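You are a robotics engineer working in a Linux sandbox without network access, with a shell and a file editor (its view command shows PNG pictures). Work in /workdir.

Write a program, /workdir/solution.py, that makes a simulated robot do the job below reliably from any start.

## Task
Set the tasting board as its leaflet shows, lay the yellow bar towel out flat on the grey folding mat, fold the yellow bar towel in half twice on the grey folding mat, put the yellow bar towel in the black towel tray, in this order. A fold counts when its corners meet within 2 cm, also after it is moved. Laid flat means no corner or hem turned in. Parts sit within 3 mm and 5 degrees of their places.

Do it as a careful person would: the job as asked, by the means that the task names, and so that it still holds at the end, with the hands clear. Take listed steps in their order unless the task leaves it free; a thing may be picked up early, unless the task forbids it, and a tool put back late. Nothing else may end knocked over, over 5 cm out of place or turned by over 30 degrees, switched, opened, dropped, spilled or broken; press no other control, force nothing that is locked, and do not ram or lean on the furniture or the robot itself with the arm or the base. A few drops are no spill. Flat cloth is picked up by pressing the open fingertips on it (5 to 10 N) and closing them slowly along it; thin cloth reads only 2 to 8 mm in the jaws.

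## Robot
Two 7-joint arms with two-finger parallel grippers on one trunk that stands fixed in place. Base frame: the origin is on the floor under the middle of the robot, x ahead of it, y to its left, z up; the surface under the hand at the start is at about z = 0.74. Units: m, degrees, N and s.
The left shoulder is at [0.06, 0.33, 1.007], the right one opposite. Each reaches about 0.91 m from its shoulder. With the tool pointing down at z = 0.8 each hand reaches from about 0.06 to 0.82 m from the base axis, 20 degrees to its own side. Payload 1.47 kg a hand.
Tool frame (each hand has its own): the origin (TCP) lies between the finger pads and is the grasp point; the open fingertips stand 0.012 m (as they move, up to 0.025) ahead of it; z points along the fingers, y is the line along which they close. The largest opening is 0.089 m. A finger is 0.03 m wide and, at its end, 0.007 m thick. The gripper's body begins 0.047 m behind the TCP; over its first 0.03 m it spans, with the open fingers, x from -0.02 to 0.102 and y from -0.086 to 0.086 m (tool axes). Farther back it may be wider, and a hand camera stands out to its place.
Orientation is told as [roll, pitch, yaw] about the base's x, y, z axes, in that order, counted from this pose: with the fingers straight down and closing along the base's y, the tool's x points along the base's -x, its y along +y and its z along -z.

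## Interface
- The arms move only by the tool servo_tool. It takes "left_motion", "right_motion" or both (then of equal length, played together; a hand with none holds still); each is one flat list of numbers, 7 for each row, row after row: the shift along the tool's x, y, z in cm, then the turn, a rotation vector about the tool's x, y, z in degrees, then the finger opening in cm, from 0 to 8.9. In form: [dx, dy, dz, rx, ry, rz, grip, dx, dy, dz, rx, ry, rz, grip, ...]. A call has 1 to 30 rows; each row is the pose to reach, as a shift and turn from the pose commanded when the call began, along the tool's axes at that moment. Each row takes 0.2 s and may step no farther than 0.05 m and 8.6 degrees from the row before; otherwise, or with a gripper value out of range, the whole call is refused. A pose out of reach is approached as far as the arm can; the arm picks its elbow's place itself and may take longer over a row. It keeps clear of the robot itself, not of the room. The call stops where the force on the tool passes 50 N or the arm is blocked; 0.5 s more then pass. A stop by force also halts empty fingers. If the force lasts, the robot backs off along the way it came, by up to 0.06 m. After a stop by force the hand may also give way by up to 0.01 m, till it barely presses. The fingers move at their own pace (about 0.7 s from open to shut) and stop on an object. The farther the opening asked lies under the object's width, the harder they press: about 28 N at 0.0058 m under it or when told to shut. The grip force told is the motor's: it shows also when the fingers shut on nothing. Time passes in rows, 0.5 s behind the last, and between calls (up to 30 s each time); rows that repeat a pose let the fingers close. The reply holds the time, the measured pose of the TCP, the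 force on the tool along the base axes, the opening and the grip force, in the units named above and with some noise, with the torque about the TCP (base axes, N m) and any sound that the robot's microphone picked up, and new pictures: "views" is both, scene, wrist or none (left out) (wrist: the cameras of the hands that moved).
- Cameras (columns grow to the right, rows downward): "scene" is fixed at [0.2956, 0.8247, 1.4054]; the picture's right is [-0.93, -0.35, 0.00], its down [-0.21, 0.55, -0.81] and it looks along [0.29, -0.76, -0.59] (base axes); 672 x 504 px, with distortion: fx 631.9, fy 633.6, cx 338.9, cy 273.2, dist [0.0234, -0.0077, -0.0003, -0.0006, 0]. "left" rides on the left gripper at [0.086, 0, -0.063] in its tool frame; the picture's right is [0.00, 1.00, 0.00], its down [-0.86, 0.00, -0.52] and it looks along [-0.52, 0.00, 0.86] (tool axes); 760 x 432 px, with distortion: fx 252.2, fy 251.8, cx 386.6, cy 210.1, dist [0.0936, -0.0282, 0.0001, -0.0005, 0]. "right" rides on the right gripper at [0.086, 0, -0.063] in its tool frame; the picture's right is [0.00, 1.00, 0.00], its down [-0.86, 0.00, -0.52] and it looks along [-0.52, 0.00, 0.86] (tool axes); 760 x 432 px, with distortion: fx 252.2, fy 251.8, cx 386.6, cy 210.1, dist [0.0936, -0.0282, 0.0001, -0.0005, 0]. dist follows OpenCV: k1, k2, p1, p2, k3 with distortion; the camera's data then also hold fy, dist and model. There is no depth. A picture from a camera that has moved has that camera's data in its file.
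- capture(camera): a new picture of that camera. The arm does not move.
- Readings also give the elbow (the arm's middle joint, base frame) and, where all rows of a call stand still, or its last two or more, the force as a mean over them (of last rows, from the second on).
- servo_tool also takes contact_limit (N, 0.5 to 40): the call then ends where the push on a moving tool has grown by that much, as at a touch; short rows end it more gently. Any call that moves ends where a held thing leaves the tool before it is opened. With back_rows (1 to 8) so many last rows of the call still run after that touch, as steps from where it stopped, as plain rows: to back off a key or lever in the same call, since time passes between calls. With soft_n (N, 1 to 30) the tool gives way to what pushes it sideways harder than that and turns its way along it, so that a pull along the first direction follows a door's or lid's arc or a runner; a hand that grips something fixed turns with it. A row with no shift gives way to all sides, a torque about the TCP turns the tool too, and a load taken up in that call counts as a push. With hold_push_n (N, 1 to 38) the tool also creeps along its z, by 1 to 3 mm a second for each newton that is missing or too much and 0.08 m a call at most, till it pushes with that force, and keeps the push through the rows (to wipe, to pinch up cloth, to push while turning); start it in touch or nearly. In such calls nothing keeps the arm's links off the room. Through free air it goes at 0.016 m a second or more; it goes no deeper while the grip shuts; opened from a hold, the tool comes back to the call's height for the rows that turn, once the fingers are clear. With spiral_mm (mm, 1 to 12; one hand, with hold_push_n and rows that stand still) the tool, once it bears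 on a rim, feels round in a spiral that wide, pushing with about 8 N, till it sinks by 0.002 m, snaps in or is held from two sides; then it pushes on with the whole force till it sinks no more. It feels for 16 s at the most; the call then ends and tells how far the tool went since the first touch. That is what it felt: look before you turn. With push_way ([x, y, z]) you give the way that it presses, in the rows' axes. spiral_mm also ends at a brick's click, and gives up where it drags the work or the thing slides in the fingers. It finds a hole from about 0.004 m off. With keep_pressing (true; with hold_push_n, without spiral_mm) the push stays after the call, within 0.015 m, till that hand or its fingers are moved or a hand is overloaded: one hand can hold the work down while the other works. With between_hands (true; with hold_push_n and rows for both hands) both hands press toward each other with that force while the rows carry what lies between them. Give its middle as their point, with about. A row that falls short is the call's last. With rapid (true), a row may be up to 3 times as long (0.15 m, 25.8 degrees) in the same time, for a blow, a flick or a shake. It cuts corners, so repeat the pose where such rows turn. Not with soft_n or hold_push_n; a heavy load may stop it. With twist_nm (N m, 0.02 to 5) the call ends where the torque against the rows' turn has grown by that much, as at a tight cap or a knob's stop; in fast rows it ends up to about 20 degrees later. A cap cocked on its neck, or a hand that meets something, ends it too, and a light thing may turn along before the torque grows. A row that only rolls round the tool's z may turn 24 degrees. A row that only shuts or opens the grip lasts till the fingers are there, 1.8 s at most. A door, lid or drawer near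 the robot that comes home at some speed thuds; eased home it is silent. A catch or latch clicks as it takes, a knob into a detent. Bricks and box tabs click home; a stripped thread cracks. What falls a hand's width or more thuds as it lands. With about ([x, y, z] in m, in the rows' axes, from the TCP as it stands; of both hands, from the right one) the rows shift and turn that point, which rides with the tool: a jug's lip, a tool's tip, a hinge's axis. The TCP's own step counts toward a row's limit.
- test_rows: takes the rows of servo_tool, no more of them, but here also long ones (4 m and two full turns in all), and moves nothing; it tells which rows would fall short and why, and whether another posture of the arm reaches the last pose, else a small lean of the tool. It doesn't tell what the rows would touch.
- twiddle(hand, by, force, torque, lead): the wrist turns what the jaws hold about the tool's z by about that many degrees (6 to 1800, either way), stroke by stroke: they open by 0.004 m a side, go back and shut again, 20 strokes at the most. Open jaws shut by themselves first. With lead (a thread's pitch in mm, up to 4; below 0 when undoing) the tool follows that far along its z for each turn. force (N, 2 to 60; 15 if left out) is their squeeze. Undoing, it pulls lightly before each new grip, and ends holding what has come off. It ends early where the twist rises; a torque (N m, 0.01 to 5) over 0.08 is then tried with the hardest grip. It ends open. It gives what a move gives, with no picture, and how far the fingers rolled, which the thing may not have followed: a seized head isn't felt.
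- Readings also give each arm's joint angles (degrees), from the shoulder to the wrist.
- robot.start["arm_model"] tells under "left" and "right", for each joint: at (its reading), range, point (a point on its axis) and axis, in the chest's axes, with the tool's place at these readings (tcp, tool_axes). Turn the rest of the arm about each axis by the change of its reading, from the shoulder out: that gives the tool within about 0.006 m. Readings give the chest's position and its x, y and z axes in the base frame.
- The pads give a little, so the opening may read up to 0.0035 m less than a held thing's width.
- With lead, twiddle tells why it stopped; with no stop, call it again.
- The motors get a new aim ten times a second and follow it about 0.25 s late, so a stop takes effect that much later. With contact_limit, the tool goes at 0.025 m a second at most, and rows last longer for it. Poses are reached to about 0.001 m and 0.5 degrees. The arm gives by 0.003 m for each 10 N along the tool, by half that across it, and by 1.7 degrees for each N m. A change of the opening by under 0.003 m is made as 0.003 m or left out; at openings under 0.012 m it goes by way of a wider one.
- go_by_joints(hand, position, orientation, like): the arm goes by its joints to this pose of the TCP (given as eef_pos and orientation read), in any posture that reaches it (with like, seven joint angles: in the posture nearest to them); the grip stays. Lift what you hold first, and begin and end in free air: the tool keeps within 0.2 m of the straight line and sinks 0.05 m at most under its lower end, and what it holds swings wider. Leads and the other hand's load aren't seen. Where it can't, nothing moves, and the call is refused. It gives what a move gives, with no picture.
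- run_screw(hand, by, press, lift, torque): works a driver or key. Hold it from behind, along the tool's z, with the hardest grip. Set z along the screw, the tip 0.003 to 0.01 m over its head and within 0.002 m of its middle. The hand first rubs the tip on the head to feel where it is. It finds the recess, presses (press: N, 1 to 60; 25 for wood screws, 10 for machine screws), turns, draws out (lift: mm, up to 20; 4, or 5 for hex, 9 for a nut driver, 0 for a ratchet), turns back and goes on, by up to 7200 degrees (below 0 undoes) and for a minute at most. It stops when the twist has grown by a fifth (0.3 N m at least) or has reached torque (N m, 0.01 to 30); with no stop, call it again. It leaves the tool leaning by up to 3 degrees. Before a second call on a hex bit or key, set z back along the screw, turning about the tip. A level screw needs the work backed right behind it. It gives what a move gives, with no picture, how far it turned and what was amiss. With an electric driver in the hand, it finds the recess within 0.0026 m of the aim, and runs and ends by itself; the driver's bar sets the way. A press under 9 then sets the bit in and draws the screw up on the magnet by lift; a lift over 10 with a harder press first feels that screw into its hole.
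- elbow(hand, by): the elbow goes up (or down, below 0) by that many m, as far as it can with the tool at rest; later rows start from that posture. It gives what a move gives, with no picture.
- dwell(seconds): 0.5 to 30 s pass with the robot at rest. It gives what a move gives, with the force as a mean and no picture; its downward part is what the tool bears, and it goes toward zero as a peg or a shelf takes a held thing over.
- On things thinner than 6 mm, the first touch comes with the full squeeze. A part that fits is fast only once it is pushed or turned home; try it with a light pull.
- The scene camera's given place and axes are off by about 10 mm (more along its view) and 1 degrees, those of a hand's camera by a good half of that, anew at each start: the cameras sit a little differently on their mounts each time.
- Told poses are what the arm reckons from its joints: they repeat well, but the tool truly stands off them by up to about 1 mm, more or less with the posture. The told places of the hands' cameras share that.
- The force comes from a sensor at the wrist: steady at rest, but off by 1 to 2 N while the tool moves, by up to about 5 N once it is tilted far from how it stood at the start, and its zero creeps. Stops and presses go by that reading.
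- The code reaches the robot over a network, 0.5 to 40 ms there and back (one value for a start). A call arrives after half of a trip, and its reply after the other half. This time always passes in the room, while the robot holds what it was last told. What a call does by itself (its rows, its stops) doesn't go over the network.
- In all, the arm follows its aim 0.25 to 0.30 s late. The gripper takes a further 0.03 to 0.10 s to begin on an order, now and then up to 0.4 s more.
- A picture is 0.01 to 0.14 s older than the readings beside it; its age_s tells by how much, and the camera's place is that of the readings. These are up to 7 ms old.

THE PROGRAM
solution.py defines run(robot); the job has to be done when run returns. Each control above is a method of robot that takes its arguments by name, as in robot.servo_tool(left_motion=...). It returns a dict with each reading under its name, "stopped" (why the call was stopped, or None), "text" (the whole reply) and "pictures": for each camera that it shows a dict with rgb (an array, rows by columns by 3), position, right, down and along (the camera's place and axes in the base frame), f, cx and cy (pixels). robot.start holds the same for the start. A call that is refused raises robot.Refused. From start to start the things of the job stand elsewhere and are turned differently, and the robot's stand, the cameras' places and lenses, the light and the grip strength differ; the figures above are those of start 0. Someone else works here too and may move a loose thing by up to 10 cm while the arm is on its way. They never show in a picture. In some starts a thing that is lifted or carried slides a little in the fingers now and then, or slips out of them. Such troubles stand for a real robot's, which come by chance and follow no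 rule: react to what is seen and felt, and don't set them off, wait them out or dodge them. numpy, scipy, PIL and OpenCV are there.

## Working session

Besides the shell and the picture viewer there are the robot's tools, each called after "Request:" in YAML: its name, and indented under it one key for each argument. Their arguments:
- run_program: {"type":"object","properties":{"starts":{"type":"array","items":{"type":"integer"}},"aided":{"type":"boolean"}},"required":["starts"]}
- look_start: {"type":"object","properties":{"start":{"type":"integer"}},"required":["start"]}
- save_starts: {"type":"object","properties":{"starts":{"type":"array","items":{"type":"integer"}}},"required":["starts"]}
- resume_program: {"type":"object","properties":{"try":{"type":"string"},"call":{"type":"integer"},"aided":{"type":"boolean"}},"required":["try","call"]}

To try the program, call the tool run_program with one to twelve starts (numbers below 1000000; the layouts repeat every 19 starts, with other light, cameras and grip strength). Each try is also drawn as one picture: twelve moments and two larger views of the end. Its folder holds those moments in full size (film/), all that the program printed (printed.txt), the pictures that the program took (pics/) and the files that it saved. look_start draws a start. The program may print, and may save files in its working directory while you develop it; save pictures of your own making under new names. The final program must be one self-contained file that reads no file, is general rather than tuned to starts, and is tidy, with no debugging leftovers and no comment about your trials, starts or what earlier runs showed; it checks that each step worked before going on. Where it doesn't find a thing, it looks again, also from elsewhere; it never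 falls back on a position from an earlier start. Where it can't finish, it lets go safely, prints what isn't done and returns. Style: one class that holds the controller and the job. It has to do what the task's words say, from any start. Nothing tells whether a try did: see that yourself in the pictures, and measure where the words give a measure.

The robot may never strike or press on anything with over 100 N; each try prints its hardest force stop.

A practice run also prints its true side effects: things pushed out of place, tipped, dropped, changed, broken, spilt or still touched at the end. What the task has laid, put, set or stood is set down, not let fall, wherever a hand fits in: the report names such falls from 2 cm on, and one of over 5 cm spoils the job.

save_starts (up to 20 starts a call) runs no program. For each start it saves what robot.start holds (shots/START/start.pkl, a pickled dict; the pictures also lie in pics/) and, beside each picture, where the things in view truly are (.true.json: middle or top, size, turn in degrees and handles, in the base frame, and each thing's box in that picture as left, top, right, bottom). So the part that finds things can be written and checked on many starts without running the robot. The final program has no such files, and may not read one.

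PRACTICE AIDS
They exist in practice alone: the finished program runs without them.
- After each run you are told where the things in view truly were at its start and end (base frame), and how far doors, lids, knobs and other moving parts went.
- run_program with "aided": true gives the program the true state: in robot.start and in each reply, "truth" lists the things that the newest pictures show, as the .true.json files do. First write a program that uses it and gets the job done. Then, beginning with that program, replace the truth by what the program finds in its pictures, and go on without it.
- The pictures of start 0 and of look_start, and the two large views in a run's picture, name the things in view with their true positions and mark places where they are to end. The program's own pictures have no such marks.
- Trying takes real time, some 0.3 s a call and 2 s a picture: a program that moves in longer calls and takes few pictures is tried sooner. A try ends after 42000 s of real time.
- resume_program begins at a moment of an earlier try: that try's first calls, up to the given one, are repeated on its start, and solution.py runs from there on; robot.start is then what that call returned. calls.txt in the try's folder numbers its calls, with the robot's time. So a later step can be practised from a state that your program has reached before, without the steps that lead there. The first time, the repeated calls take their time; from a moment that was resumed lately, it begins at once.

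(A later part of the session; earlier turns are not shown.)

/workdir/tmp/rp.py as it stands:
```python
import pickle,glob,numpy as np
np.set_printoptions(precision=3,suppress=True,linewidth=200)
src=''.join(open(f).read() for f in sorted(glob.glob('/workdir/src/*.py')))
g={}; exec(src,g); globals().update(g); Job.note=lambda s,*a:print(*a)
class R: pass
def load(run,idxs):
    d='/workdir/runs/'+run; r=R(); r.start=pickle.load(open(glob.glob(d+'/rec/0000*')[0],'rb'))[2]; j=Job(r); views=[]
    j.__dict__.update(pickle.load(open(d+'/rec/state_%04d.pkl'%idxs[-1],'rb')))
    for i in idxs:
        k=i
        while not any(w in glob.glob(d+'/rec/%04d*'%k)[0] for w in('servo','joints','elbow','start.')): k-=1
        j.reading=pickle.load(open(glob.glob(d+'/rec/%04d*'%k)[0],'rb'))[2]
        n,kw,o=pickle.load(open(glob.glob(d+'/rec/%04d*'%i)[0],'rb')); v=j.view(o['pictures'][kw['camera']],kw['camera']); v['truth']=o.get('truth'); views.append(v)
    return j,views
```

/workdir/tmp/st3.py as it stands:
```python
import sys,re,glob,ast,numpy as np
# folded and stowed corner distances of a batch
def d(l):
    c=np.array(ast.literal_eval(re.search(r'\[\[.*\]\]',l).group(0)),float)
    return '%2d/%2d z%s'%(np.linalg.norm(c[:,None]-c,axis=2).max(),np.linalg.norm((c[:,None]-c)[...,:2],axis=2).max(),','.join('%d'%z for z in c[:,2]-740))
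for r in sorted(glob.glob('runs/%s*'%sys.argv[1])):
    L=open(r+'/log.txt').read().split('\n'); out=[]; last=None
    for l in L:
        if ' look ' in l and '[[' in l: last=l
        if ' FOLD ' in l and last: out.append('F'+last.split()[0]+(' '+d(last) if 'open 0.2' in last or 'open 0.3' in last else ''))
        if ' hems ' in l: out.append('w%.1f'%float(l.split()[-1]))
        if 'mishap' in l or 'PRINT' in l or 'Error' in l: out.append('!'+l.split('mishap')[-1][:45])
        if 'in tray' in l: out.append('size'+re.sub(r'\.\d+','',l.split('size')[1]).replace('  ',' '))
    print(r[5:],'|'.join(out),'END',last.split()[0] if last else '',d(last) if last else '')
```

```bash
cd /workdir && ls runs | grep '^148' ; python tmp/st3.py 148 | tail -40; cat tmp/lev.py; cat tmp/lev2.py
```

```text
148_start451
148_start457
148_start460
148_start461
148_start462
148_start463
148_start464
148_start465
148_start466
148_start468
148_start469
148_start473
148_start451 F#272|F#302 17/12 z18,6,7,1|size [143 216] 285|w6.0|size [143 218] 283 END #331 13/12 z8,6,5,5
148_start457 F#292|F#322 17/ 9 z16,1,3,1|size [143 209] 285|w10.5|size [149 207] 276 END #351 16/16 z7,5,8,5
148_start460 F#424|F#454 26/26 z4,17,1,8|!PRINT Not done: lay the towel out, fold the t END #671 494/494 z1,1,10,1
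148_start461 F#296|F#326 16/12 z13,7,10,1|size [143 219 ] 288|w7.2|size [149 205] 272 END #356 13/12 z16,10,7,5
148_start462 F#265|F#294 15/ 9 z20,18,18,7|size [145 213 ] 285|w6.8|size [146 210] 287 END #326 18/13 z19,12,14,5
148_start463 F#260|F#290 12/ 9 z9,8,3,1|size [143 216] 283|w6.7|size [146. 206.] 278 END #320 19/14 z19,19,7,6
148_start464 F#299|F#329 10/ 6 z9,8,5,1|size [145 217] 287|w7.1|size [145 212] 288 END #358 15/15 z8,11,6,5
148_start465 F#294|F#324 11/ 5 z12,8,7,1|size [143 215] 284|w6.8|size [145 210] 283 END #355 19/10 z21,12,6,5
148_start466 F#277|F#307  8/ 7 z9,9,8,7|size [145 216] 284|w9.6|size [179 342] 432|F#587|F#617 22/22 z13,8,15,10|size [147 215] 293|w10.8|size [148 236] 305|! a corner of the towel is missed|! a corner of the towel is missed|! a corner of the towel is missed|! a corner of the towel is missed|!PRINT Not done: lay the towel out, fold the t END #973 470/470 z1,24,1,16
148_start468 !PRINT Not done: set the tasting board, lay th END #42 279/279 z1,3,4,2
148_start469 F#274|F#304 13/ 8 z14,7,6,1|size [142 216] 281|w6.6|size [145 213] 288 END #333 16/13 z14,11,6,5
148_start473 F#276|F#305 11/ 4 z12,8,4,1|size [142 214] 283|w6.0|size [144 215] 278 END #334 58/58 z12,17,6,5
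import sys,re
exec(open('tmp/rp.py').read())
# levelled pictures round the towel: lev.py PREFIX PATTERN (the look just before the last line with the pattern) [cols]
tiles=[]
for r in sorted(glob.glob('runs/%s*'%sys.argv[1])):
    L=open(r+'/log.txt').read().split('\n'); ks=[i for i,l in enumerate(L) if re.search(sys.argv[2],l)]
    if not ks: continue
    i=int(re.match(r'#(\d+)',[l for l in L[:ks[-1]] if ' look left' in l or ' look right' in l][-1]).group(1))
    j,(v,)=load(r[5:],[i]); c=j.chart(v,.008); m=c['middle'] if c['whole'] or 1 else 0
    top=c['rim'][:,1].max(); area=((m[0]-.09,m[0]+.09),(top-.225,top+.015))
    im=j.level(v,v['rgb'],area,.008,.00075)[::-1,::-1].astype(np.uint8).copy()
    g=im.astype(np.float32); im=np.clip((g-60)*1.25,0,255).astype(np.uint8)
    cv2.line(im,(5,232),(5+27,232),(255,0,0),2); cv2.putText(im,'%s #%d'%(r[5:8]+'/'+r.split('start')[1],i),(40,235),0,.45,(255,0,0),1); tiles.append(im[:240,:320])
n=int(sys.argv[3]) if len(sys.argv)>3 else 4
while len(tiles)%n: tiles.append(tiles[0]*0)
cv2.imwrite('tmp/a.png',np.vstack([np.hstack(tiles[i:i+n]) for i in range(0,len(tiles),n)])[...,::-1])
import sys,re
exec(open('tmp/rp.py').read())
# levelled pictures at fixed places: lev2.py x0,x1,y0,y1 cell cols run:idx,idx ...
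a=[float(v) for v in sys.argv[1].split(',')]; cell=float(sys.argv[2]); n=int(sys.argv[3]); tiles=[]
for spec in sys.argv[4:]:
    r,idx=spec.split(':'); r=glob.glob('runs/%s*'%r)[0][5:]
    for i in map(int,idx.split(',')):
        j,(v,)=load(r,[i]); im=j.level(v,v['rgb'],(a[:2],a[2:]),.005,cell)[::-1,::-1].astype(np.uint8).copy()
        for x in np.arange(.2,.9,.05): 
            k=int((a[1]-x)/cell); im[k:k+1,::6]=(255,0,0) if k>0 else im[k:k+1,::6]
        for y in np.arange(-.5,.6,.05):
            k=int((a[3]-y)/cell); im[::6,k:k+1]=(255,0,0) if k>0 else im[::6,k:k+1]
        cv2.putText(im,'%s #%d'%(r[:3]+'/'+r.split('start')[1],i),(5,14),0,.45,(0,0,255),1); tiles.append(im)
while len(tiles)%n: tiles.append(tiles[0]*0)
cv2.imwrite('tmp/a.png',np.vstack([np.hstack(tiles[i:i+n]) for i in range(0,len(tiles),n)])[...,::-1])
```

```bash
cd /workdir && cat src/00_head.py src/20_arms.py
```

```text
"""Set the tasting board, then lay out, fold and stow the bar towel."""
import contextlib
import itertools

import cv2
import numpy as np
from numpy.linalg import norm
from scipy import ndimage
from scipy.spatial.transform import Rotation

LEFT, RIGHT = 'left', 'right'
HANDS = (LEFT, RIGHT)
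SIDE = {LEFT: 1, RIGHT: -1}
SHOULDER = {hand: np.array([0.06, 0.33 * SIDE[hand]]) for hand in HANDS}
TABLE = 0.74
OPEN = 0.089
REACH = 0.705   # How far from its shoulder a hand works on the table.
PLAY = 0.017    # How much wider than a part the fingers open to pass it.
STEPS = 'set the tasting board', 'lay the towel out', 'fold the towel twice', 'put the towel in the tray'


Mishap = RuntimeError


def vec(*values):
    return np.array(values, float)


def unit(heading):
    return vec(np.cos(np.radians(heading)), np.sin(np.radians(heading)))


def heading(v):
    return float(np.degrees(np.arctan2(v[1], v[0])))


def wrap(angle, period=360):
    return (angle + period / 2) % period - period / 2


def diagonal(corner):
    """The heading from a corner of the towel into the cloth."""
    return corner['long'] + wrap(corner['short'] - corner['long']) / 2


def ramp(x, zero, one):
    return np.clip((x - zero) / (one - zero), 0, 1)


def frame(xy, yaw=0.0, z=TABLE):
    """4 x 4 pose of an upright thing."""
    pose = np.eye(4)
    pose[:3, :3] = Rotation.from_euler('z', yaw, degrees=True).as_matrix()
    pose[:3, 3] = xy[0], xy[1], z
    return pose


def carry(pose, points):
    return np.asarray(points) @ pose[:3, :3].T + pose[:3, 3]


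def clearance(pose, half, xy):
    """How far a place lies outside a rectangle with these half sides."""
    return (abs(carry(np.linalg.inv(pose), (*xy, TABLE))[:2]) - half).max()


def circle(radius, z, x=0.0, y=0.0):
    turn = np.linspace(0, 2 * np.pi, 33)
    return np.stack([x + radius * np.cos(turn), y + radius * np.sin(turn), np.full(33, z)], 1)


def rectangle(half_x, half_y, z, x=0.0, y=0.0):
    return np.array([(x + i * half_x, y + j * half_y, z)
                     for i, j in ((1, 1), (-1, 1), (-1, -1), (1, -1), (1, 1))])


def block(half_x, half_y, foot, top, x=0.0, y=0.0):
    return np.vstack([rectangle(half_x, half_y, z, x, y)[:4] for z in (foot, top)])


def lathe(*profile, every=1):
    return np.vstack([circle(radius, z)[:-1:every] for radius, z in profile])


def aim(xy, z, yaw, lean=(0, 0)):
    """A hand's pose: place, turn about the vertical, and the way (degrees) that the fingers lean."""
    return vec(xy[0], xy[1], z, yaw, *lean)


def matrix(pose):
    turn = Rotation.from_rotvec([pose[5], -pose[4], 0], degrees=True) * Rotation.from_euler('z', pose[3], degrees=True)
    tool = np.eye(4)
    tool[:3, :3], tool[:3, 3] = turn.as_matrix() * (-1, 1, -1), pose[:3]
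    return tool


def unmatrix(tool, near):
    """The hand's pose for a 4 x 4 tool pose, with the yaw nearest to the given one."""
    lean = unit(heading(tool[:2, 2])) * np.degrees(np.arccos(np.clip(-tool[2, 2], -1, 1)))
    upright = Rotation.from_rotvec([-lean[1], lean[0], 0], degrees=True).apply(-tool[:3, 0])
    return aim(tool[:2, 3], tool[2, 3], near + wrap(heading(upright) - near), lean)


REST = {hand: aim((0.3, 0.45 * SIDE[hand]), 1.05, 200 * SIDE[hand]) for hand in HANDS}


def easy_yaw(hand, xy):
    """The middle of the wrist's range over this place; it turns 170 degrees to either side."""
    return heading(vec(*xy[:2]) - SHOULDER[hand]) + 180 * SIDE[hand]


def tip_length(width):
    return float(np.interp(width, *FINGERTIP))


def beside(corner, along, across, up):
    """A point by its distances from a corner of the towel: along the long edge, across, and over the table."""
    return vec(*corner['tip'] + along * unit(corner['long']) + across * unit(corner['short']), TABLE + up)


def tipped(point, yaw, lean, width=0):
    """The hand's pose that has the middle between its fingertips at a point."""
    return aim(point, point[2], yaw, lean) - (*matrix(aim((0, 0), 0, yaw, lean))[:3, 2] * tip_length(width), 0, 0, 0)


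def clasping(point, inward, fold, slant):
    """The right hand's pose that holds cloth by its faces, given the ways from the hem inward and to the folded edge.

    The fingers come in from the side of the fold, at a slant of so many degrees.
    """
    cos, sin = unit(slant)
    x, z = -cos * fold - sin * inward, cos * inward - sin * fold
    tool = np.eye(4)
    tool[:3] = np.c_[x, np.cross(z, x), z, point - z * tip_length(0)]
    return unmatrix(tool, easy_yaw(RIGHT, point))


def hanging(corner, along, across, up, swing, twist=0):
    """The right hand's pose that holds the hems beside an open corner, swung toward the cloth and twisted clockwise."""
    cos, sin = unit(swing)
    short = corner['short'] - twist
    square = short + 90 * np.sign(wrap(corner['long'] - short))
    return clasping(beside(corner, along, across, up), vec(*sin * unit(square), -cos), vec(*unit(short), 0), 28)


def stretching(hand, xy):
    """The lean that lets a hand reach a place on the table."""
    out = vec(*xy[:2]) - SHOULDER[hand]
    return unit(heading(out)) * np.interp(norm(out), (0.68, REACH, 0.785, 0.83, 0.865), (0, 3, 20, 32, 44))


def opposite(corner):
    """The other corner at the same end of the folded towel."""
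    return {'tip': beside(corner, 0, BREADTH / 2, 0)[:2], 'long': corner['long'], 'short': corner['short'] + 180}


class Job:
    """The arms' controller, the eyes and the steps of the job. A step that fails raises RuntimeError."""

    def __init__(self, robot):
        self.robot = robot
        self.reading = robot.start
        self.grip = {hand: self.width(hand) for hand in HANDS}
        self.told = {hand: unmatrix(self.tool(hand), self.wrist_yaw(hand)) for hand in HANDS}
        self.mount = {hand: np.zeros(6) for hand in HANDS}
        self.dice = np.random.default_rng(0)
        self.board = self.mat = self.tray = None
        self.parts = {}
        self.held = None
        self.laid_corners = []
        self.undone = STEPS

    # ------------------------------------------------------------------ arms

    def tool(self, hand):
        tool = np.eye(4)
        turn = Rotation.from_euler('xyz', self.reading[hand + '_orientation'], degrees=True)
        tool[:3, :3], tool[:3, 3] = turn.as_matrix() * (-1, 1, -1), self.reading[hand + '_eef_pos']
        return tool

    def wrist_yaw(self, hand):
        """Roughly the hand's yaw, counted through whole turns as the last joint stands."""
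        return easy_yaw(hand, self.reading[hand + '_eef_pos']) + SIDE[hand] * self.reading[hand + '_joint angles'][6]

    def pose(self, hand):
        return unmatrix(self.tool(hand), self.told[hand][3])

    def shifted(self, hand, xy=(0, 0), up=0.0):
        return self.told[hand] + (*xy, up, 0, 0, 0)

    def width(self, hand):
        return self.reading[hand + '_width']

    @staticmethod
    def rows(origin, steps):
        """The controller's rows for (pose, opening) steps."""
        rows = []
        for pose, width in steps:
            step = np.linalg.inv(matrix(origin)) @ matrix(pose)
            turn = Rotation.from_matrix(step[:3, :3]).as_rotvec(degrees=True)
            rows += [*step[:3, 3] * 100, *turn, np.clip(width * 100, 0, 8.9)]
        return [float(number) for number in rows]

    def play(self, steps, **options):
        """Run each hand's steps, all hands together. Returns whether they ran to their end."""
        for first in range(0, min(map(len, steps.values())), 30):
            batch = {hand: steps[hand][first:first + 30] for hand in steps}
            motions = {hand + '_motion': self.rows(self.told[hand], batch[hand]) for hand in steps}
            self.reading = self.robot.servo_tool(**motions, **options)
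            ended = self.reading['stopped'] or 'out of reach' in self.reading['text']
            for hand in steps:
                goal, self.grip[hand] = batch[hand][-1]
                self.told[hand][3] = min((pose for pose, _ in batch[hand][::-1]),
                                         key=lambda pose: norm(matrix(pose) - self.tool(hand)))[3]
                error = self.pose(hand) - goal
                self.told[hand] = goal + error * (1 if ended or options or norm(error[:3]) > 0.003 else 0.3)
            if ended:
                return False
        return True

    def steps(self, ways, pace=0.04, rest=0, ease=True):
        """Even steps from where the hands are through their waypoints, which they pass together."""
        knots = {hand: np.array([self.told[hand], *way]) for hand, way in ways.items()}
        legs = np.diff(list(knots.values()), axis=1)
        cost = np.maximum(norm(legs[..., :3], axis=2) / pace, norm(legs[..., 3:], axis=2) / 7.5).max(0) + 1e-6
        marks = np.r_[0, np.cumsum(cost)]
        speed = np.ones(int(np.ceil(marks[-1])))
        if ease and len(speed) > 1:
            speed = np.r_[0.25, 0.6, speed[2:], 0.75, 0.45, 0.15]
        times = np.r_[np.cumsum(speed) / speed.sum(), np.ones(rest)] * marks[-1]
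        return {hand: [(pose, self.grip[hand]) for pose in np.stack([np.interp(times, marks, k) for k in way.T], 1)]
                for hand, way in knots.items()}

    def move(self, ways, pace=0.04, rest=0, grip=None):
        if grip is not None:
            self.grip.update(dict.fromkeys(ways, grip))
        return self.play(self.steps(ways, pace, rest))

    def go(self, hand, *way, **options):
        return self.move({hand: way or [self.told[hand]]}, **options)

    def feel(self, hand, pose, force, pace=0.004):
        """Go toward a pose until something is touched. Returns whether it was."""
        self.play(self.steps({hand: [pose]}, pace, ease=False), contact_limit=force)
        return bool(self.reading['stopped'])

    def reaches(self, hand, *way):
        """Whether the hand can follow this way from where it is."""
        steps = self.steps({hand: way}, ease=False)[hand]
        steps = steps[::-1][::len(steps) // 30 + 1][::-1]
        reply = self.robot.test_rows(**{hand + '_motion': self.rows(self.told[hand], steps)})
        return 'would fall short' not in reply['text']

    def travel(self, goals, clear=0.93, grip=None):
        """Rise to a height that is clear of everything, cross over, and come down on the goals.

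        An arm that has become twisted is straightened if its hand ends empty and high over the table.
        """
        def high(hand, pose):
            far = norm(pose[:2] - SHOULDER[hand]) > 0.66
            return pose if pose[2] >= clear else aim(pose, clear, pose[3], pose[4:] * far)

        ways = {hand: [high(hand, self.told[hand]), high(hand, goal), goal] for hand, goal in goals.items()}
        through = self.move(ways, rest=1, grip=grip)
        if self.reading['stopped']:
            return False
        for hand, goal in goals.items():
            if not through and (norm(self.pose(hand) - goal) > 8 or norm(self.pose(hand)[:3] - goal[:3]) > 0.02):
                self.untangle(hand, goal[3])
                self.go(hand, high(hand, goal), goal, rest=1)
            twisted = abs(self.reading[hand + '_joint angles'][2]) > 20
            if twisted and self.pose(hand)[2] > 1 and not (self.held or self.holds(hand)):
                self.unwind(hand, goal)
        return through or all(norm(self.pose(hand)[:3] - goal[:3]) < 0.005 for hand, goal in goals.items())

    def untangle(self, hand, yaw):
        """Draw a hand toward its shoulder, and give its arm an easy posture there."""
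        xy = SHOULDER[hand] + 0.42 * unit(heading(self.told[hand][:2] - SHOULDER[hand]))
        near = 0.8 * self.told[hand][:2] + 0.2 * xy
        self.go(hand, aim(near, max(self.told[hand][2], 0.9), self.told[hand][3]), aim(xy, 1.02, self.told[hand][3]))
        if self.pose(hand)[2] > 0.95:
            self.unwind(hand, aim(xy, 1.02, easy_yaw(hand, xy) + np.clip(yaw - easy_yaw(hand, xy), -150, 150)))

    def unwind(self, hand, pose):
        """Go by the joints to a pose in free air, in the posture that has the elbow on top."""
        way = heading(pose[:2] - SHOULDER[hand])
        like = vec(-way * SIDE[hand], -17, 0, 120, 0, 75, (pose[3] - easy_yaw(hand, pose)) * SIDE[hand])
        turn = Rotation.from_matrix(matrix(pose)[:3, :3] * (-1, 1, -1)).as_euler('xyz', degrees=True)
        try:
            self.reading = self.robot.go_by_joints(hand=hand, position=pose[:3].tolist(), orientation=turn.tolist(),
                                                   like=like.tolist())
        except self.robot.Refused:
            return
        self.told[hand] = unmatrix(self.tool(hand), self.wrist_yaw(hand))
```

```bash
cd /workdir && python tmp/lev.py 148 'in tray' 4; awk '/^#30[0-9] /,0' runs/148_start473/log.txt | cut -c1-220 | head -60
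```

```text
#305 look right [[490,-97,752],[487,-100,748],[486,-97,744],[487,-96,741]] top 765 open 0.27 d 5 3 11 5 8 8
  t572 FOLD [ 0.702 -7.618  5.555  4.522  1.535]
  t572 in tray size [142.266 214.506] 283.0
#309 look left [[490,-97,752],[487,-100,748],[486,-97,744],[487,-96,741]] top 765 open 0.27 d 5 3 11 5 8 8
#311 look left [[490,-97,752],[487,-100,748],[486,-97,744],[487,-96,741]] top 765 open 0.27 d 5 3 11 5 8 8
  t593 hems [428.071 -92.997] 92.045 -0.25 6.0
  t606 towed 88.458 5.2
  t611 set 9.355
#324 look left [[742,304,752],[728,359,757],[734,362,746],[733,359,745]] top 783 open 0.26 d 56 3 56 12 58 13
  t618 in tray size [144.305 215.582] 278.88
#326 look left [[742,304,752],[728,359,757],[734,362,746],[733,359,745]] top 783 open 0.26 d 56 3 56 12 58 13
#328 look left [[742,304,752],[728,359,757],[734,362,746],[733,359,745]] top 783 open 0.26 d 56 3 56 12 58 13
#330 look left [[742,304,752],[728,359,757],[734,362,746],[733,359,745]] top 783 open 0.26 d 56 3 56 12 58 13
#332 look left [[742,304,752],[728,359,757],[734,362,746],[733,359,745]] top 783 open 0.26 d 56 3 56 12 58 13
#334 look left [[742,304,752],[728,359,757],[734,362,746],[733,359,745]] top 783 open 0.26 d 56 3 56 12 58 13
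```

View /workdir/tmp/a.png

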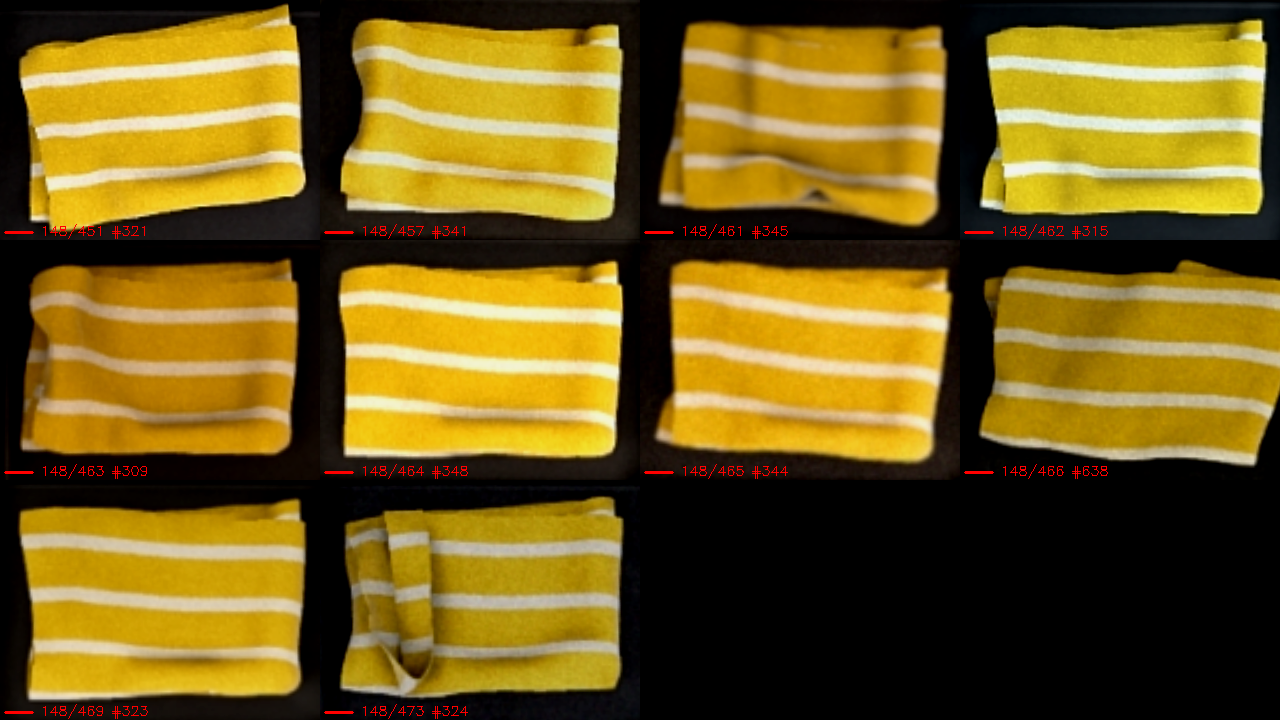

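```bash
cd /workdir && awk '/^#307 /,0' runs/148_start466/log.txt | grep -v 'corners \[' | cut -c1-190 | head -90; sed -n 308,332p runs/148_start466/calls.txt | cut -c1-200
```

```text
#307 look right [[484,7,749],[482,2,749],[487,6,748],[488,7,747]] top 771 open 0.26 d 5 1 4 6 3 8
  t574 FOLD [-3.128 -8.101  4.874  0.547  6.303]
  t574 in tray size [145.718 216.687] 284.04
#311 look left [[484,7,749],[482,2,749],[487,6,748],[488,7,747]] top 771 open 0.26 d 5 1 4 6 3 8
#313 look left [[484,7,749],[482,2,749],[487,6,748],[488,7,747]] top 771 open 0.26 d 5 1 4 6 3 8
  t594 hems [425.339  10.974] 92.322 -0.25 9.6
  t607 towed 88.409 9.6
  t612 set 8.055
#327 look left [[729,449,745],[769,334,776],[759,141,742],[754,128,746]] top 782 open 0.39 d 125 14 321 196 309 208
  t620 in tray size [179.288 342.716] 432.12
#330 look right [[729,449,745],[769,334,776],[759,141,742],[754,128,746]] top 782 open 0.39 d 125 14 321 196 309 208
#334 look left [[729,449,745],[769,334,776],[759,141,742],[754,128,746]] top 782 open 0.39 d 125 14 321 196 309 208
  t632 flat? blunt [ 3.594  3.77  14.821  7.804] misfit [-182.548  -72.384 -123.186 -124.255   23.253]
  t632 pair {'worth': np.float64(0.10029128462375739), 'hem': 'short', 'order': ('right', 'left'), 'draw': array([-0., -0.]), 'short': 'right', 'yaws': {'left': (np.float64(90.0), np.float64
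#343 look right [[740,428,745],[770,326,777],[785,144,741],[781,130,745]] top 778 open 0.37 d 111 15 300 186 287 198
#346 look left [[740,428,745],[770,326,777],[785,144,741],[781,130,745]] top 778 open 0.37 d 111 15 300 186 287 198
  t655 flat? blunt [ 2.033  2.725 19.03   6.997] misfit [-174.272  -90.494 -129.105 -133.541   18.933]
  t655 fetch
  t673 gather [2.3]
#360 look right [[528,-79,741],[535,2,749],[456,-85,742],[301,-108,753]] top 780 open 0.32 d 81 157 229 117 72 258
  t696 flat? blunt [21.299 12.357  4.764  6.114] misfit [   8.947 -273.137  -12.999 -313.262   14.71 ]
  t696 pair {'worth': np.float64(0.3436531291727407), 'hem': 'short', 'order': ('right', 'left'), 'draw': array([-0., -0.]), 'short': None, 'yaws': {'left': (np.float64(39.132354736328125), 
#363 look right [[528,-79,741],[535,2,749],[456,-85,742],[301,-108,753]] top 780 open 0.32 d 81 157 229 117 72 258
  t700 corner right [ 0.28  -0.115] [array([ 0.277, -0.114])]
  t707 gather [8.8]
#370 look left [[528,-79,741],[535,2,749],[454,-81,743],[292,-85,766]] top 780 open 0.32 d 81 163 237 116 74 258
  t715 corner left [ 0.528 -0.078] [array([ 0.528, -0.08 ])]
  t722 gather [2.3]
  t758 taut 0.338 1.0
#405 look right [[283,63,741],[547,88,748],[524,-320,741],[322,-288,752]] top 767 open 0.91 d 265 204 353 408 452 438
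#407 look right [[283,63,741],[547,88,748],[524,-320,741],[322,-288,752]] top 767 open 0.91 d 265 204 353 408 452 438
  t774 flat? blunt [-0.071  4.139  4.139  2.725] misfit [ -6.103  -3.904 -41.418 -32.571  17.976]
  t774 pair {'worth': np.float64(2.8568891539837753), 'hem': 'long', 'order': ('left', 'right'), 'draw': array([-0.,  0.]), 'short': None, 'yaws': {'left': (np.float64(46.73866438082024), np
#411 look left [[283,63,741],[547,88,748],[524,-320,741],[322,-288,752]] top 767 open 0.91 d 265 204 353 408 452 438
  t785 corner left [0.284 0.083] [array([0.287, 0.08 ])]
  t793 gather [2.9]
#418 look right [[299,43,774],[544,92,748],[525,-313,741],[322,-287,752]] top 785 open 0.9 d 251 204 331 405 422 439
  t797 corner right [ 0.298 -0.294] [array([ 0.294, -0.284])]
  t805 gather [10.8]
  t818 taut 0.357 1.85
#436 look right [[283,68,741],[549,88,748],[516,-315,741],[254,-276,751]] top 756 open 0.95 d 266 265 345 404 448 468
#438 look right [[283,68,741],[549,88,748],[516,-315,741],[254,-276,751]] top 756 open 0.95 d 266 265 345 404 448 468
  t836 flat? blunt [0.628 4.211 2.037 2.803] misfit [ -1.326  -5.57   -3.158 -31.814  12.933]
#457 look right [[283,68,741],[552,92,745],[516,-315,741],[251,-278,750]] top 756 open 0.96 d 270 267 347 408 448 476
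#459 look right [[283,68,741],[552,92,745],[516,-315,741],[251,-278,750]] top 756 open 0.96 d 270 267 347 408 448 476
  t883 flat? blunt [ 1.271 -0.015  2.803 -0.015] misfit [ -0.933  -2.766  -1.634 -29.184  10.209]
  t883 pair {'worth': np.float64(2.9198661778999453), 'hem': 'long', 'order': ('right', 'left'), 'draw': array([-0., -0.]), 'short': None, 'yaws': {'left': (np.float64(221.9101470522016), np
#462 look right [[283,68,741],[552,92,745],[516,-315,741],[251,-278,750]] top 756 open 0.96 d 270 267 347 408 448 476
  t888 corner right [ 0.25  -0.281] [array([ 0.25 , -0.277])]
  t895 gather [2.9]
#469 look left [[283,68,741],[552,92,745],[516,-315,741],[278,-255,773]] top 773 open 0.94 d 270 247 324 408 448 443
  t900 corner left [0.284 0.098] [array([0.281, 0.091])]
  t907 gather [2.9]
  t916 taut 0.336 1.8
#482 look right [[291,65,743],[548,117,745],[561,-288,741],[297,-277,749]] top 759 open 0.95 d 262 264 342 405 444 467
#484 look right [[291,65,743],[548,117,745],[561,-288,741],[297,-277,749]] top 759 open 0.95 d 262 264 342 405 444 467
  t930 flat? blunt [ 0.607  2.728  1.314 12.627] misfit [-10.061  -5.929  -2.982 -35.923  17.307]
  t930 pair {'worth': np.float64(2.3422879694619887), 'hem': 'long', 'order': ('left', 'right'), 'draw': array([-0.,  0.]), 'short': None, 'yaws': {'left': (np.float64(47.98660259686889), np
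#488 look left [[291,65,743],[548,117,745],[561,-288,741],[297,-277,749]] top 759 open 0.95 d 262 264 342 405 444 467
  t942 corner left [0.289 0.095] [array([0.295, 0.095])]
  t949 gather [8.1]
#495 look right [[309,58,759],[547,120,745],[557,-285,741],[294,-272,749]] top 775 open 0.94 d 246 263 330 405 423 466
  t954 corner right [ 0.295 -0.279] [array([ 0.292, -0.271])]
  t961 gather [2.9]
  t972 taut 0.346 0.8
#511 look right [[292,57,741],[542,117,746],[561,-292,741],[297,-285,747]] top 757 open 0.97 d 257 264 342 409 440 470
#513 look right [[292,57,741],[542,117,746],[561,-292,741],[297,-285,747]] top 757 open 0.97 d 257 264 342 409 440 470
  t990 flat? blunt [ 2.727  0.615  0.615 14.756] misfit [-12.372  -1.573  -5.054 -36.969  20.5  ]
  t990 pair {'worth': np.float64(2.5346163069296166), 'hem': 'long', 'order': ('left', 'right'), 'draw': array([-0.,  0.]), 'short': None, 'yaws': {'left': (np.float64(139.83750318591797), n
#517 look left [[292,57,741],[542,117,746],[561,-292,741],[297,-285,747]] top 757 open 0.97 d 257 264 342 409 440 470
  t999 corner left [0.543 0.117] [array([0.543, 0.116])]
  t1006 gather [3.2]
#524 look right [[291,59,741],[520,88,768],[561,-292,741],[297,-285,748]] top 772 open 0.96 d 232 264 344 383 442 435
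  t1011 corner right [ 0.561 -0.291] [array([ 0.562, -0.291])]
  t1019 gather [2.0]
  t1029 taut 0.374 1.1
#539 look right [[556,113,751],[295,95,751],[291,-296,744],[553,-288,747]] top 756 open 0.99 d 261 262 401 391 487 461
#541 look right [[556,113,751],[295,95,751],[291,-296,744],[553,-288,747]] top 756 open 0.99 d 261 262 401 391 487 461
  t1047 flat? blunt [6.971 0.607 2.021 4.142] misfit [ -6.542  -2.765  -5.308 -10.152  16.741]
#560 look right [[549,120,752],[288,103,750],[287,-297,741],[555,-285,747]] top 757 open 1.0 d 261 268 405 400 492 471
#562 look right [[549,120,752],[288,103,750],[287,-297,741],[555,-285,747]] top 757 open 1.0 d 261 268 405 400 492 471
  t1098 flat? blunt [ 9.798 -0.817  2.028  2.727] misfit [-5.556  0.556  1.429 -7.063 12.454]
#571 look right [[549,120,752],[282,111,749],[287,-297,741],[555,-285,747]] top 757 open 1.0 d 267 268 405 408 492 480
#573 look right [[549,120,752],[282,111,749],[287,-297,741],[555,-285,747]] top 757 open 1.0 d 267 268 405 408 492 480
  t1124 flat? blunt [-1.506 -0.812  2.728  2.728] misfit [3.512 0.955 1.413 0.985 6.389]
#575 look left [[549,120,752],[282,111,749],[287,-297,741],[555,-285,747]] top 757 open 1.0 d 267 268 405 408 492 480
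#576 look right [[549,120,752],[282,111,749],[287,-297,741],[555,-285,747]] top 757 open 1.0 d 267 268 405 408 492 480
  t1129 middles {'left': array([0.415, 0.113]), 'right': array([ 0.422, -0.305])}
  t1149 gather [2.9, 3.2]
#587 look right [[485,116,757],[484,111,748],[485,-302,746],[489,-290,750]] top 761 open 0.51 d 10 13 406 413 418 401
308 576.9 s servo_tool
309 577.7 s go_by_joints
310 579.5 s go_by_joints
311 579.5 s capture
312 583.7 s servo_tool
313 583.7 s capture
314 585.4 s servo_tool
315 587.7 s servo_tool
316 591.2 s servo_tool
317 593.8 s servo_tool
318 600.4 s servo_tool
319 606.7 s servo_tool
320 608.5 s servo_tool
321 610.2 s servo_tool
322 611.7 s servo_tool
323 613.7 s servo_tool
324 615.8 s servo_tool
325 618.8 s servo_tool
326 619.9 s go_by_joints
327 620.0 s capture
328 623.6 s servo_tool
329 625.4 s go_by_joints
330 625.4 s capture
331 629.0 s servo_tool
332 630.8 s go_by_joints
```

```bash
cd /workdir && python tmp/lev2.py .3,.56,-.24,.08 .00075 3 148_start466:277,307,313,587,617,623 2>&1 | tail -3; awk '/^#587 /,/^#660 /' runs/148_start466/log.txt | grep -v 'corners \[' | cut -c1-190 | head -30;  awk '/^#26[0-9] /,/^#307 /' runs/148_start466/log.txt | grep -v 'corners \[' | cut -c1-190 | head -30
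```

```text
#587 look right [[485,116,757],[484,111,748],[485,-302,746],[489,-290,750]] top 761 open 0.51 d 10 13 406 413 418 401
  t1167 FOLD [-0.845 12.035 -5.415 11.367  6.133]
#590 look left [[485,116,757],[484,111,748],[485,-302,746],[489,-290,750]] top 761 open 0.51 d 10 13 406 413 418 401
  t1182 lifter 1.18 2.9
  t1200 clasp 2.9
#607 look left [[487,0,757],[486,-6,748],[484,-302,947],[480,-286,940]] top 951 open 0.37 d 10 17 339 356 356 339
  t1219 goal [488.963  -0.937] -176.777
#617 look right [[487,1,753],[486,-7,748],[492,-20,755],[487,-21,750]] top 760 open 0.27 d 9 7 22 15 21 14
  t1245 FOLD [-2.123  8.48   7.803 -2.527  3.298]
  t1245 in tray size [147.925 215.776] 293.12
#621 look left [[487,1,753],[486,-7,748],[492,-20,755],[487,-21,750]] top 760 open 0.27 d 9 7 22 15 21 14
#623 look left [[487,1,753],[486,-7,748],[492,-20,755],[487,-21,750]] top 760 open 0.27 d 9 7 22 15 21 14
  t1266 hems [420.3 -10.8] 94.879 -0.35 10.8
  t1280 towed 88.859 10.0
  t1285 set 10.155
#638 look left [[738,459,745],[732,301,745],[745,440,750],[740,441,750]] top 771 open 0.27 d 158 5 18 139 20 140
  t1293 in tray size [148.788 236.045] 305.56
#641 look right [[738,459,745],[732,301,745],[745,440,750],[740,441,750]] top 771 open 0.27 d 158 5 18 139 20 140
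  t1299 flat? blunt [ 3.454 11.928  1.299  9.103] misfit [-149.362 -196.817 -137.766 -189.299    9.519]
  t1299 fetch
  t1320 gather [3.6]
#655 look right [[381,18,741],[412,-30,741],[333,64,741],[348,24,741]] top 785 open 0.26 d 57 42 33 122 66 83
  t1342 flat? blunt [14.407 21.396  7.203  3.601] misfit [-109.851 -283.775 -127.682 -221.263   13.322]
  t1342 pair {'worth': np.float64(0.13635335751159514), 'hem': 'short', 'order': ('left', 'right'), 'draw': array([-0.,  0.]), 'short': None, 'yaws': {'left': (np.float64(150.00000000000003)
#659 look left [[381,18,741],[412,-30,741],[333,64,741],[348,24,741]] top 785 open 0.26 d 57 42 33 122 66 83
  t1351 corner left [0.332 0.067] [array([0.332, 0.064])]
  t1358 gather [2.9]
#666 look right [[385,15,741],[414,-29,741],[315,41,758],[353,37,745]] top 782 open 0.25 d 52 40 39 122 76 89
  t1364 corner right [ 0.364 -0.136] [array([ 0.361, -0.141])]
  t1371 gather [3.6]
#261 look right [[278,-302,741],[544,-307,748],[555,98,743],[287,106,741]] top 750 open 1.0 d 266 268 408 405 486 486
#263 look right [[278,-302,741],[544,-307,748],[555,98,743],[287,106,741]] top 750 open 1.0 d 266 268 408 405 486 486
  t456 flat? blunt [ 4.862 -0.103 -0.103  3.448] misfit [-1.462 -4.102 -0.223 -2.854 11.174]
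#265 look left [[278,-302,741],[544,-307,748],[555,98,743],[287,106,741]] top 750 open 1.0 d 266 268 408 405 486 486
#266 look right [[278,-302,741],[544,-307,748],[555,98,743],[287,106,741]] top 750 open 1.0 d 266 268 408 405 486 486
  t461 middles {'left': array([0.421, 0.114]), 'right': array([ 0.413, -0.299])}
  t477 gather [2.9, 2.9]
#277 look right [[479,-317,744],[488,-310,751],[485,93,753],[484,92,750]] top 758 open 0.52 d 13 3 409 403 410 402
  t495 FOLD [-2.526 -3.956 -2.968 10.675  6.02 ]
#280 look left [[479,-317,744],[488,-310,751],[485,93,753],[484,92,750]] top 758 open 0.52 d 13 3 409 403 410 402
  t510 lifter 1.48 2.3
  t529 clasp 2.9
#297 look left [[481,-297,948],[484,-267,945],[486,5,753],[485,4,750]] top 952 open 0.37 d 30 3 360 332 359 333
  t548 goal [486.68    4.946] 173.635
#307 look right [[484,7,749],[482,2,749],[487,6,748],[488,7,747]] top 771 open 0.26 d 5 1 4 6 3 8
```

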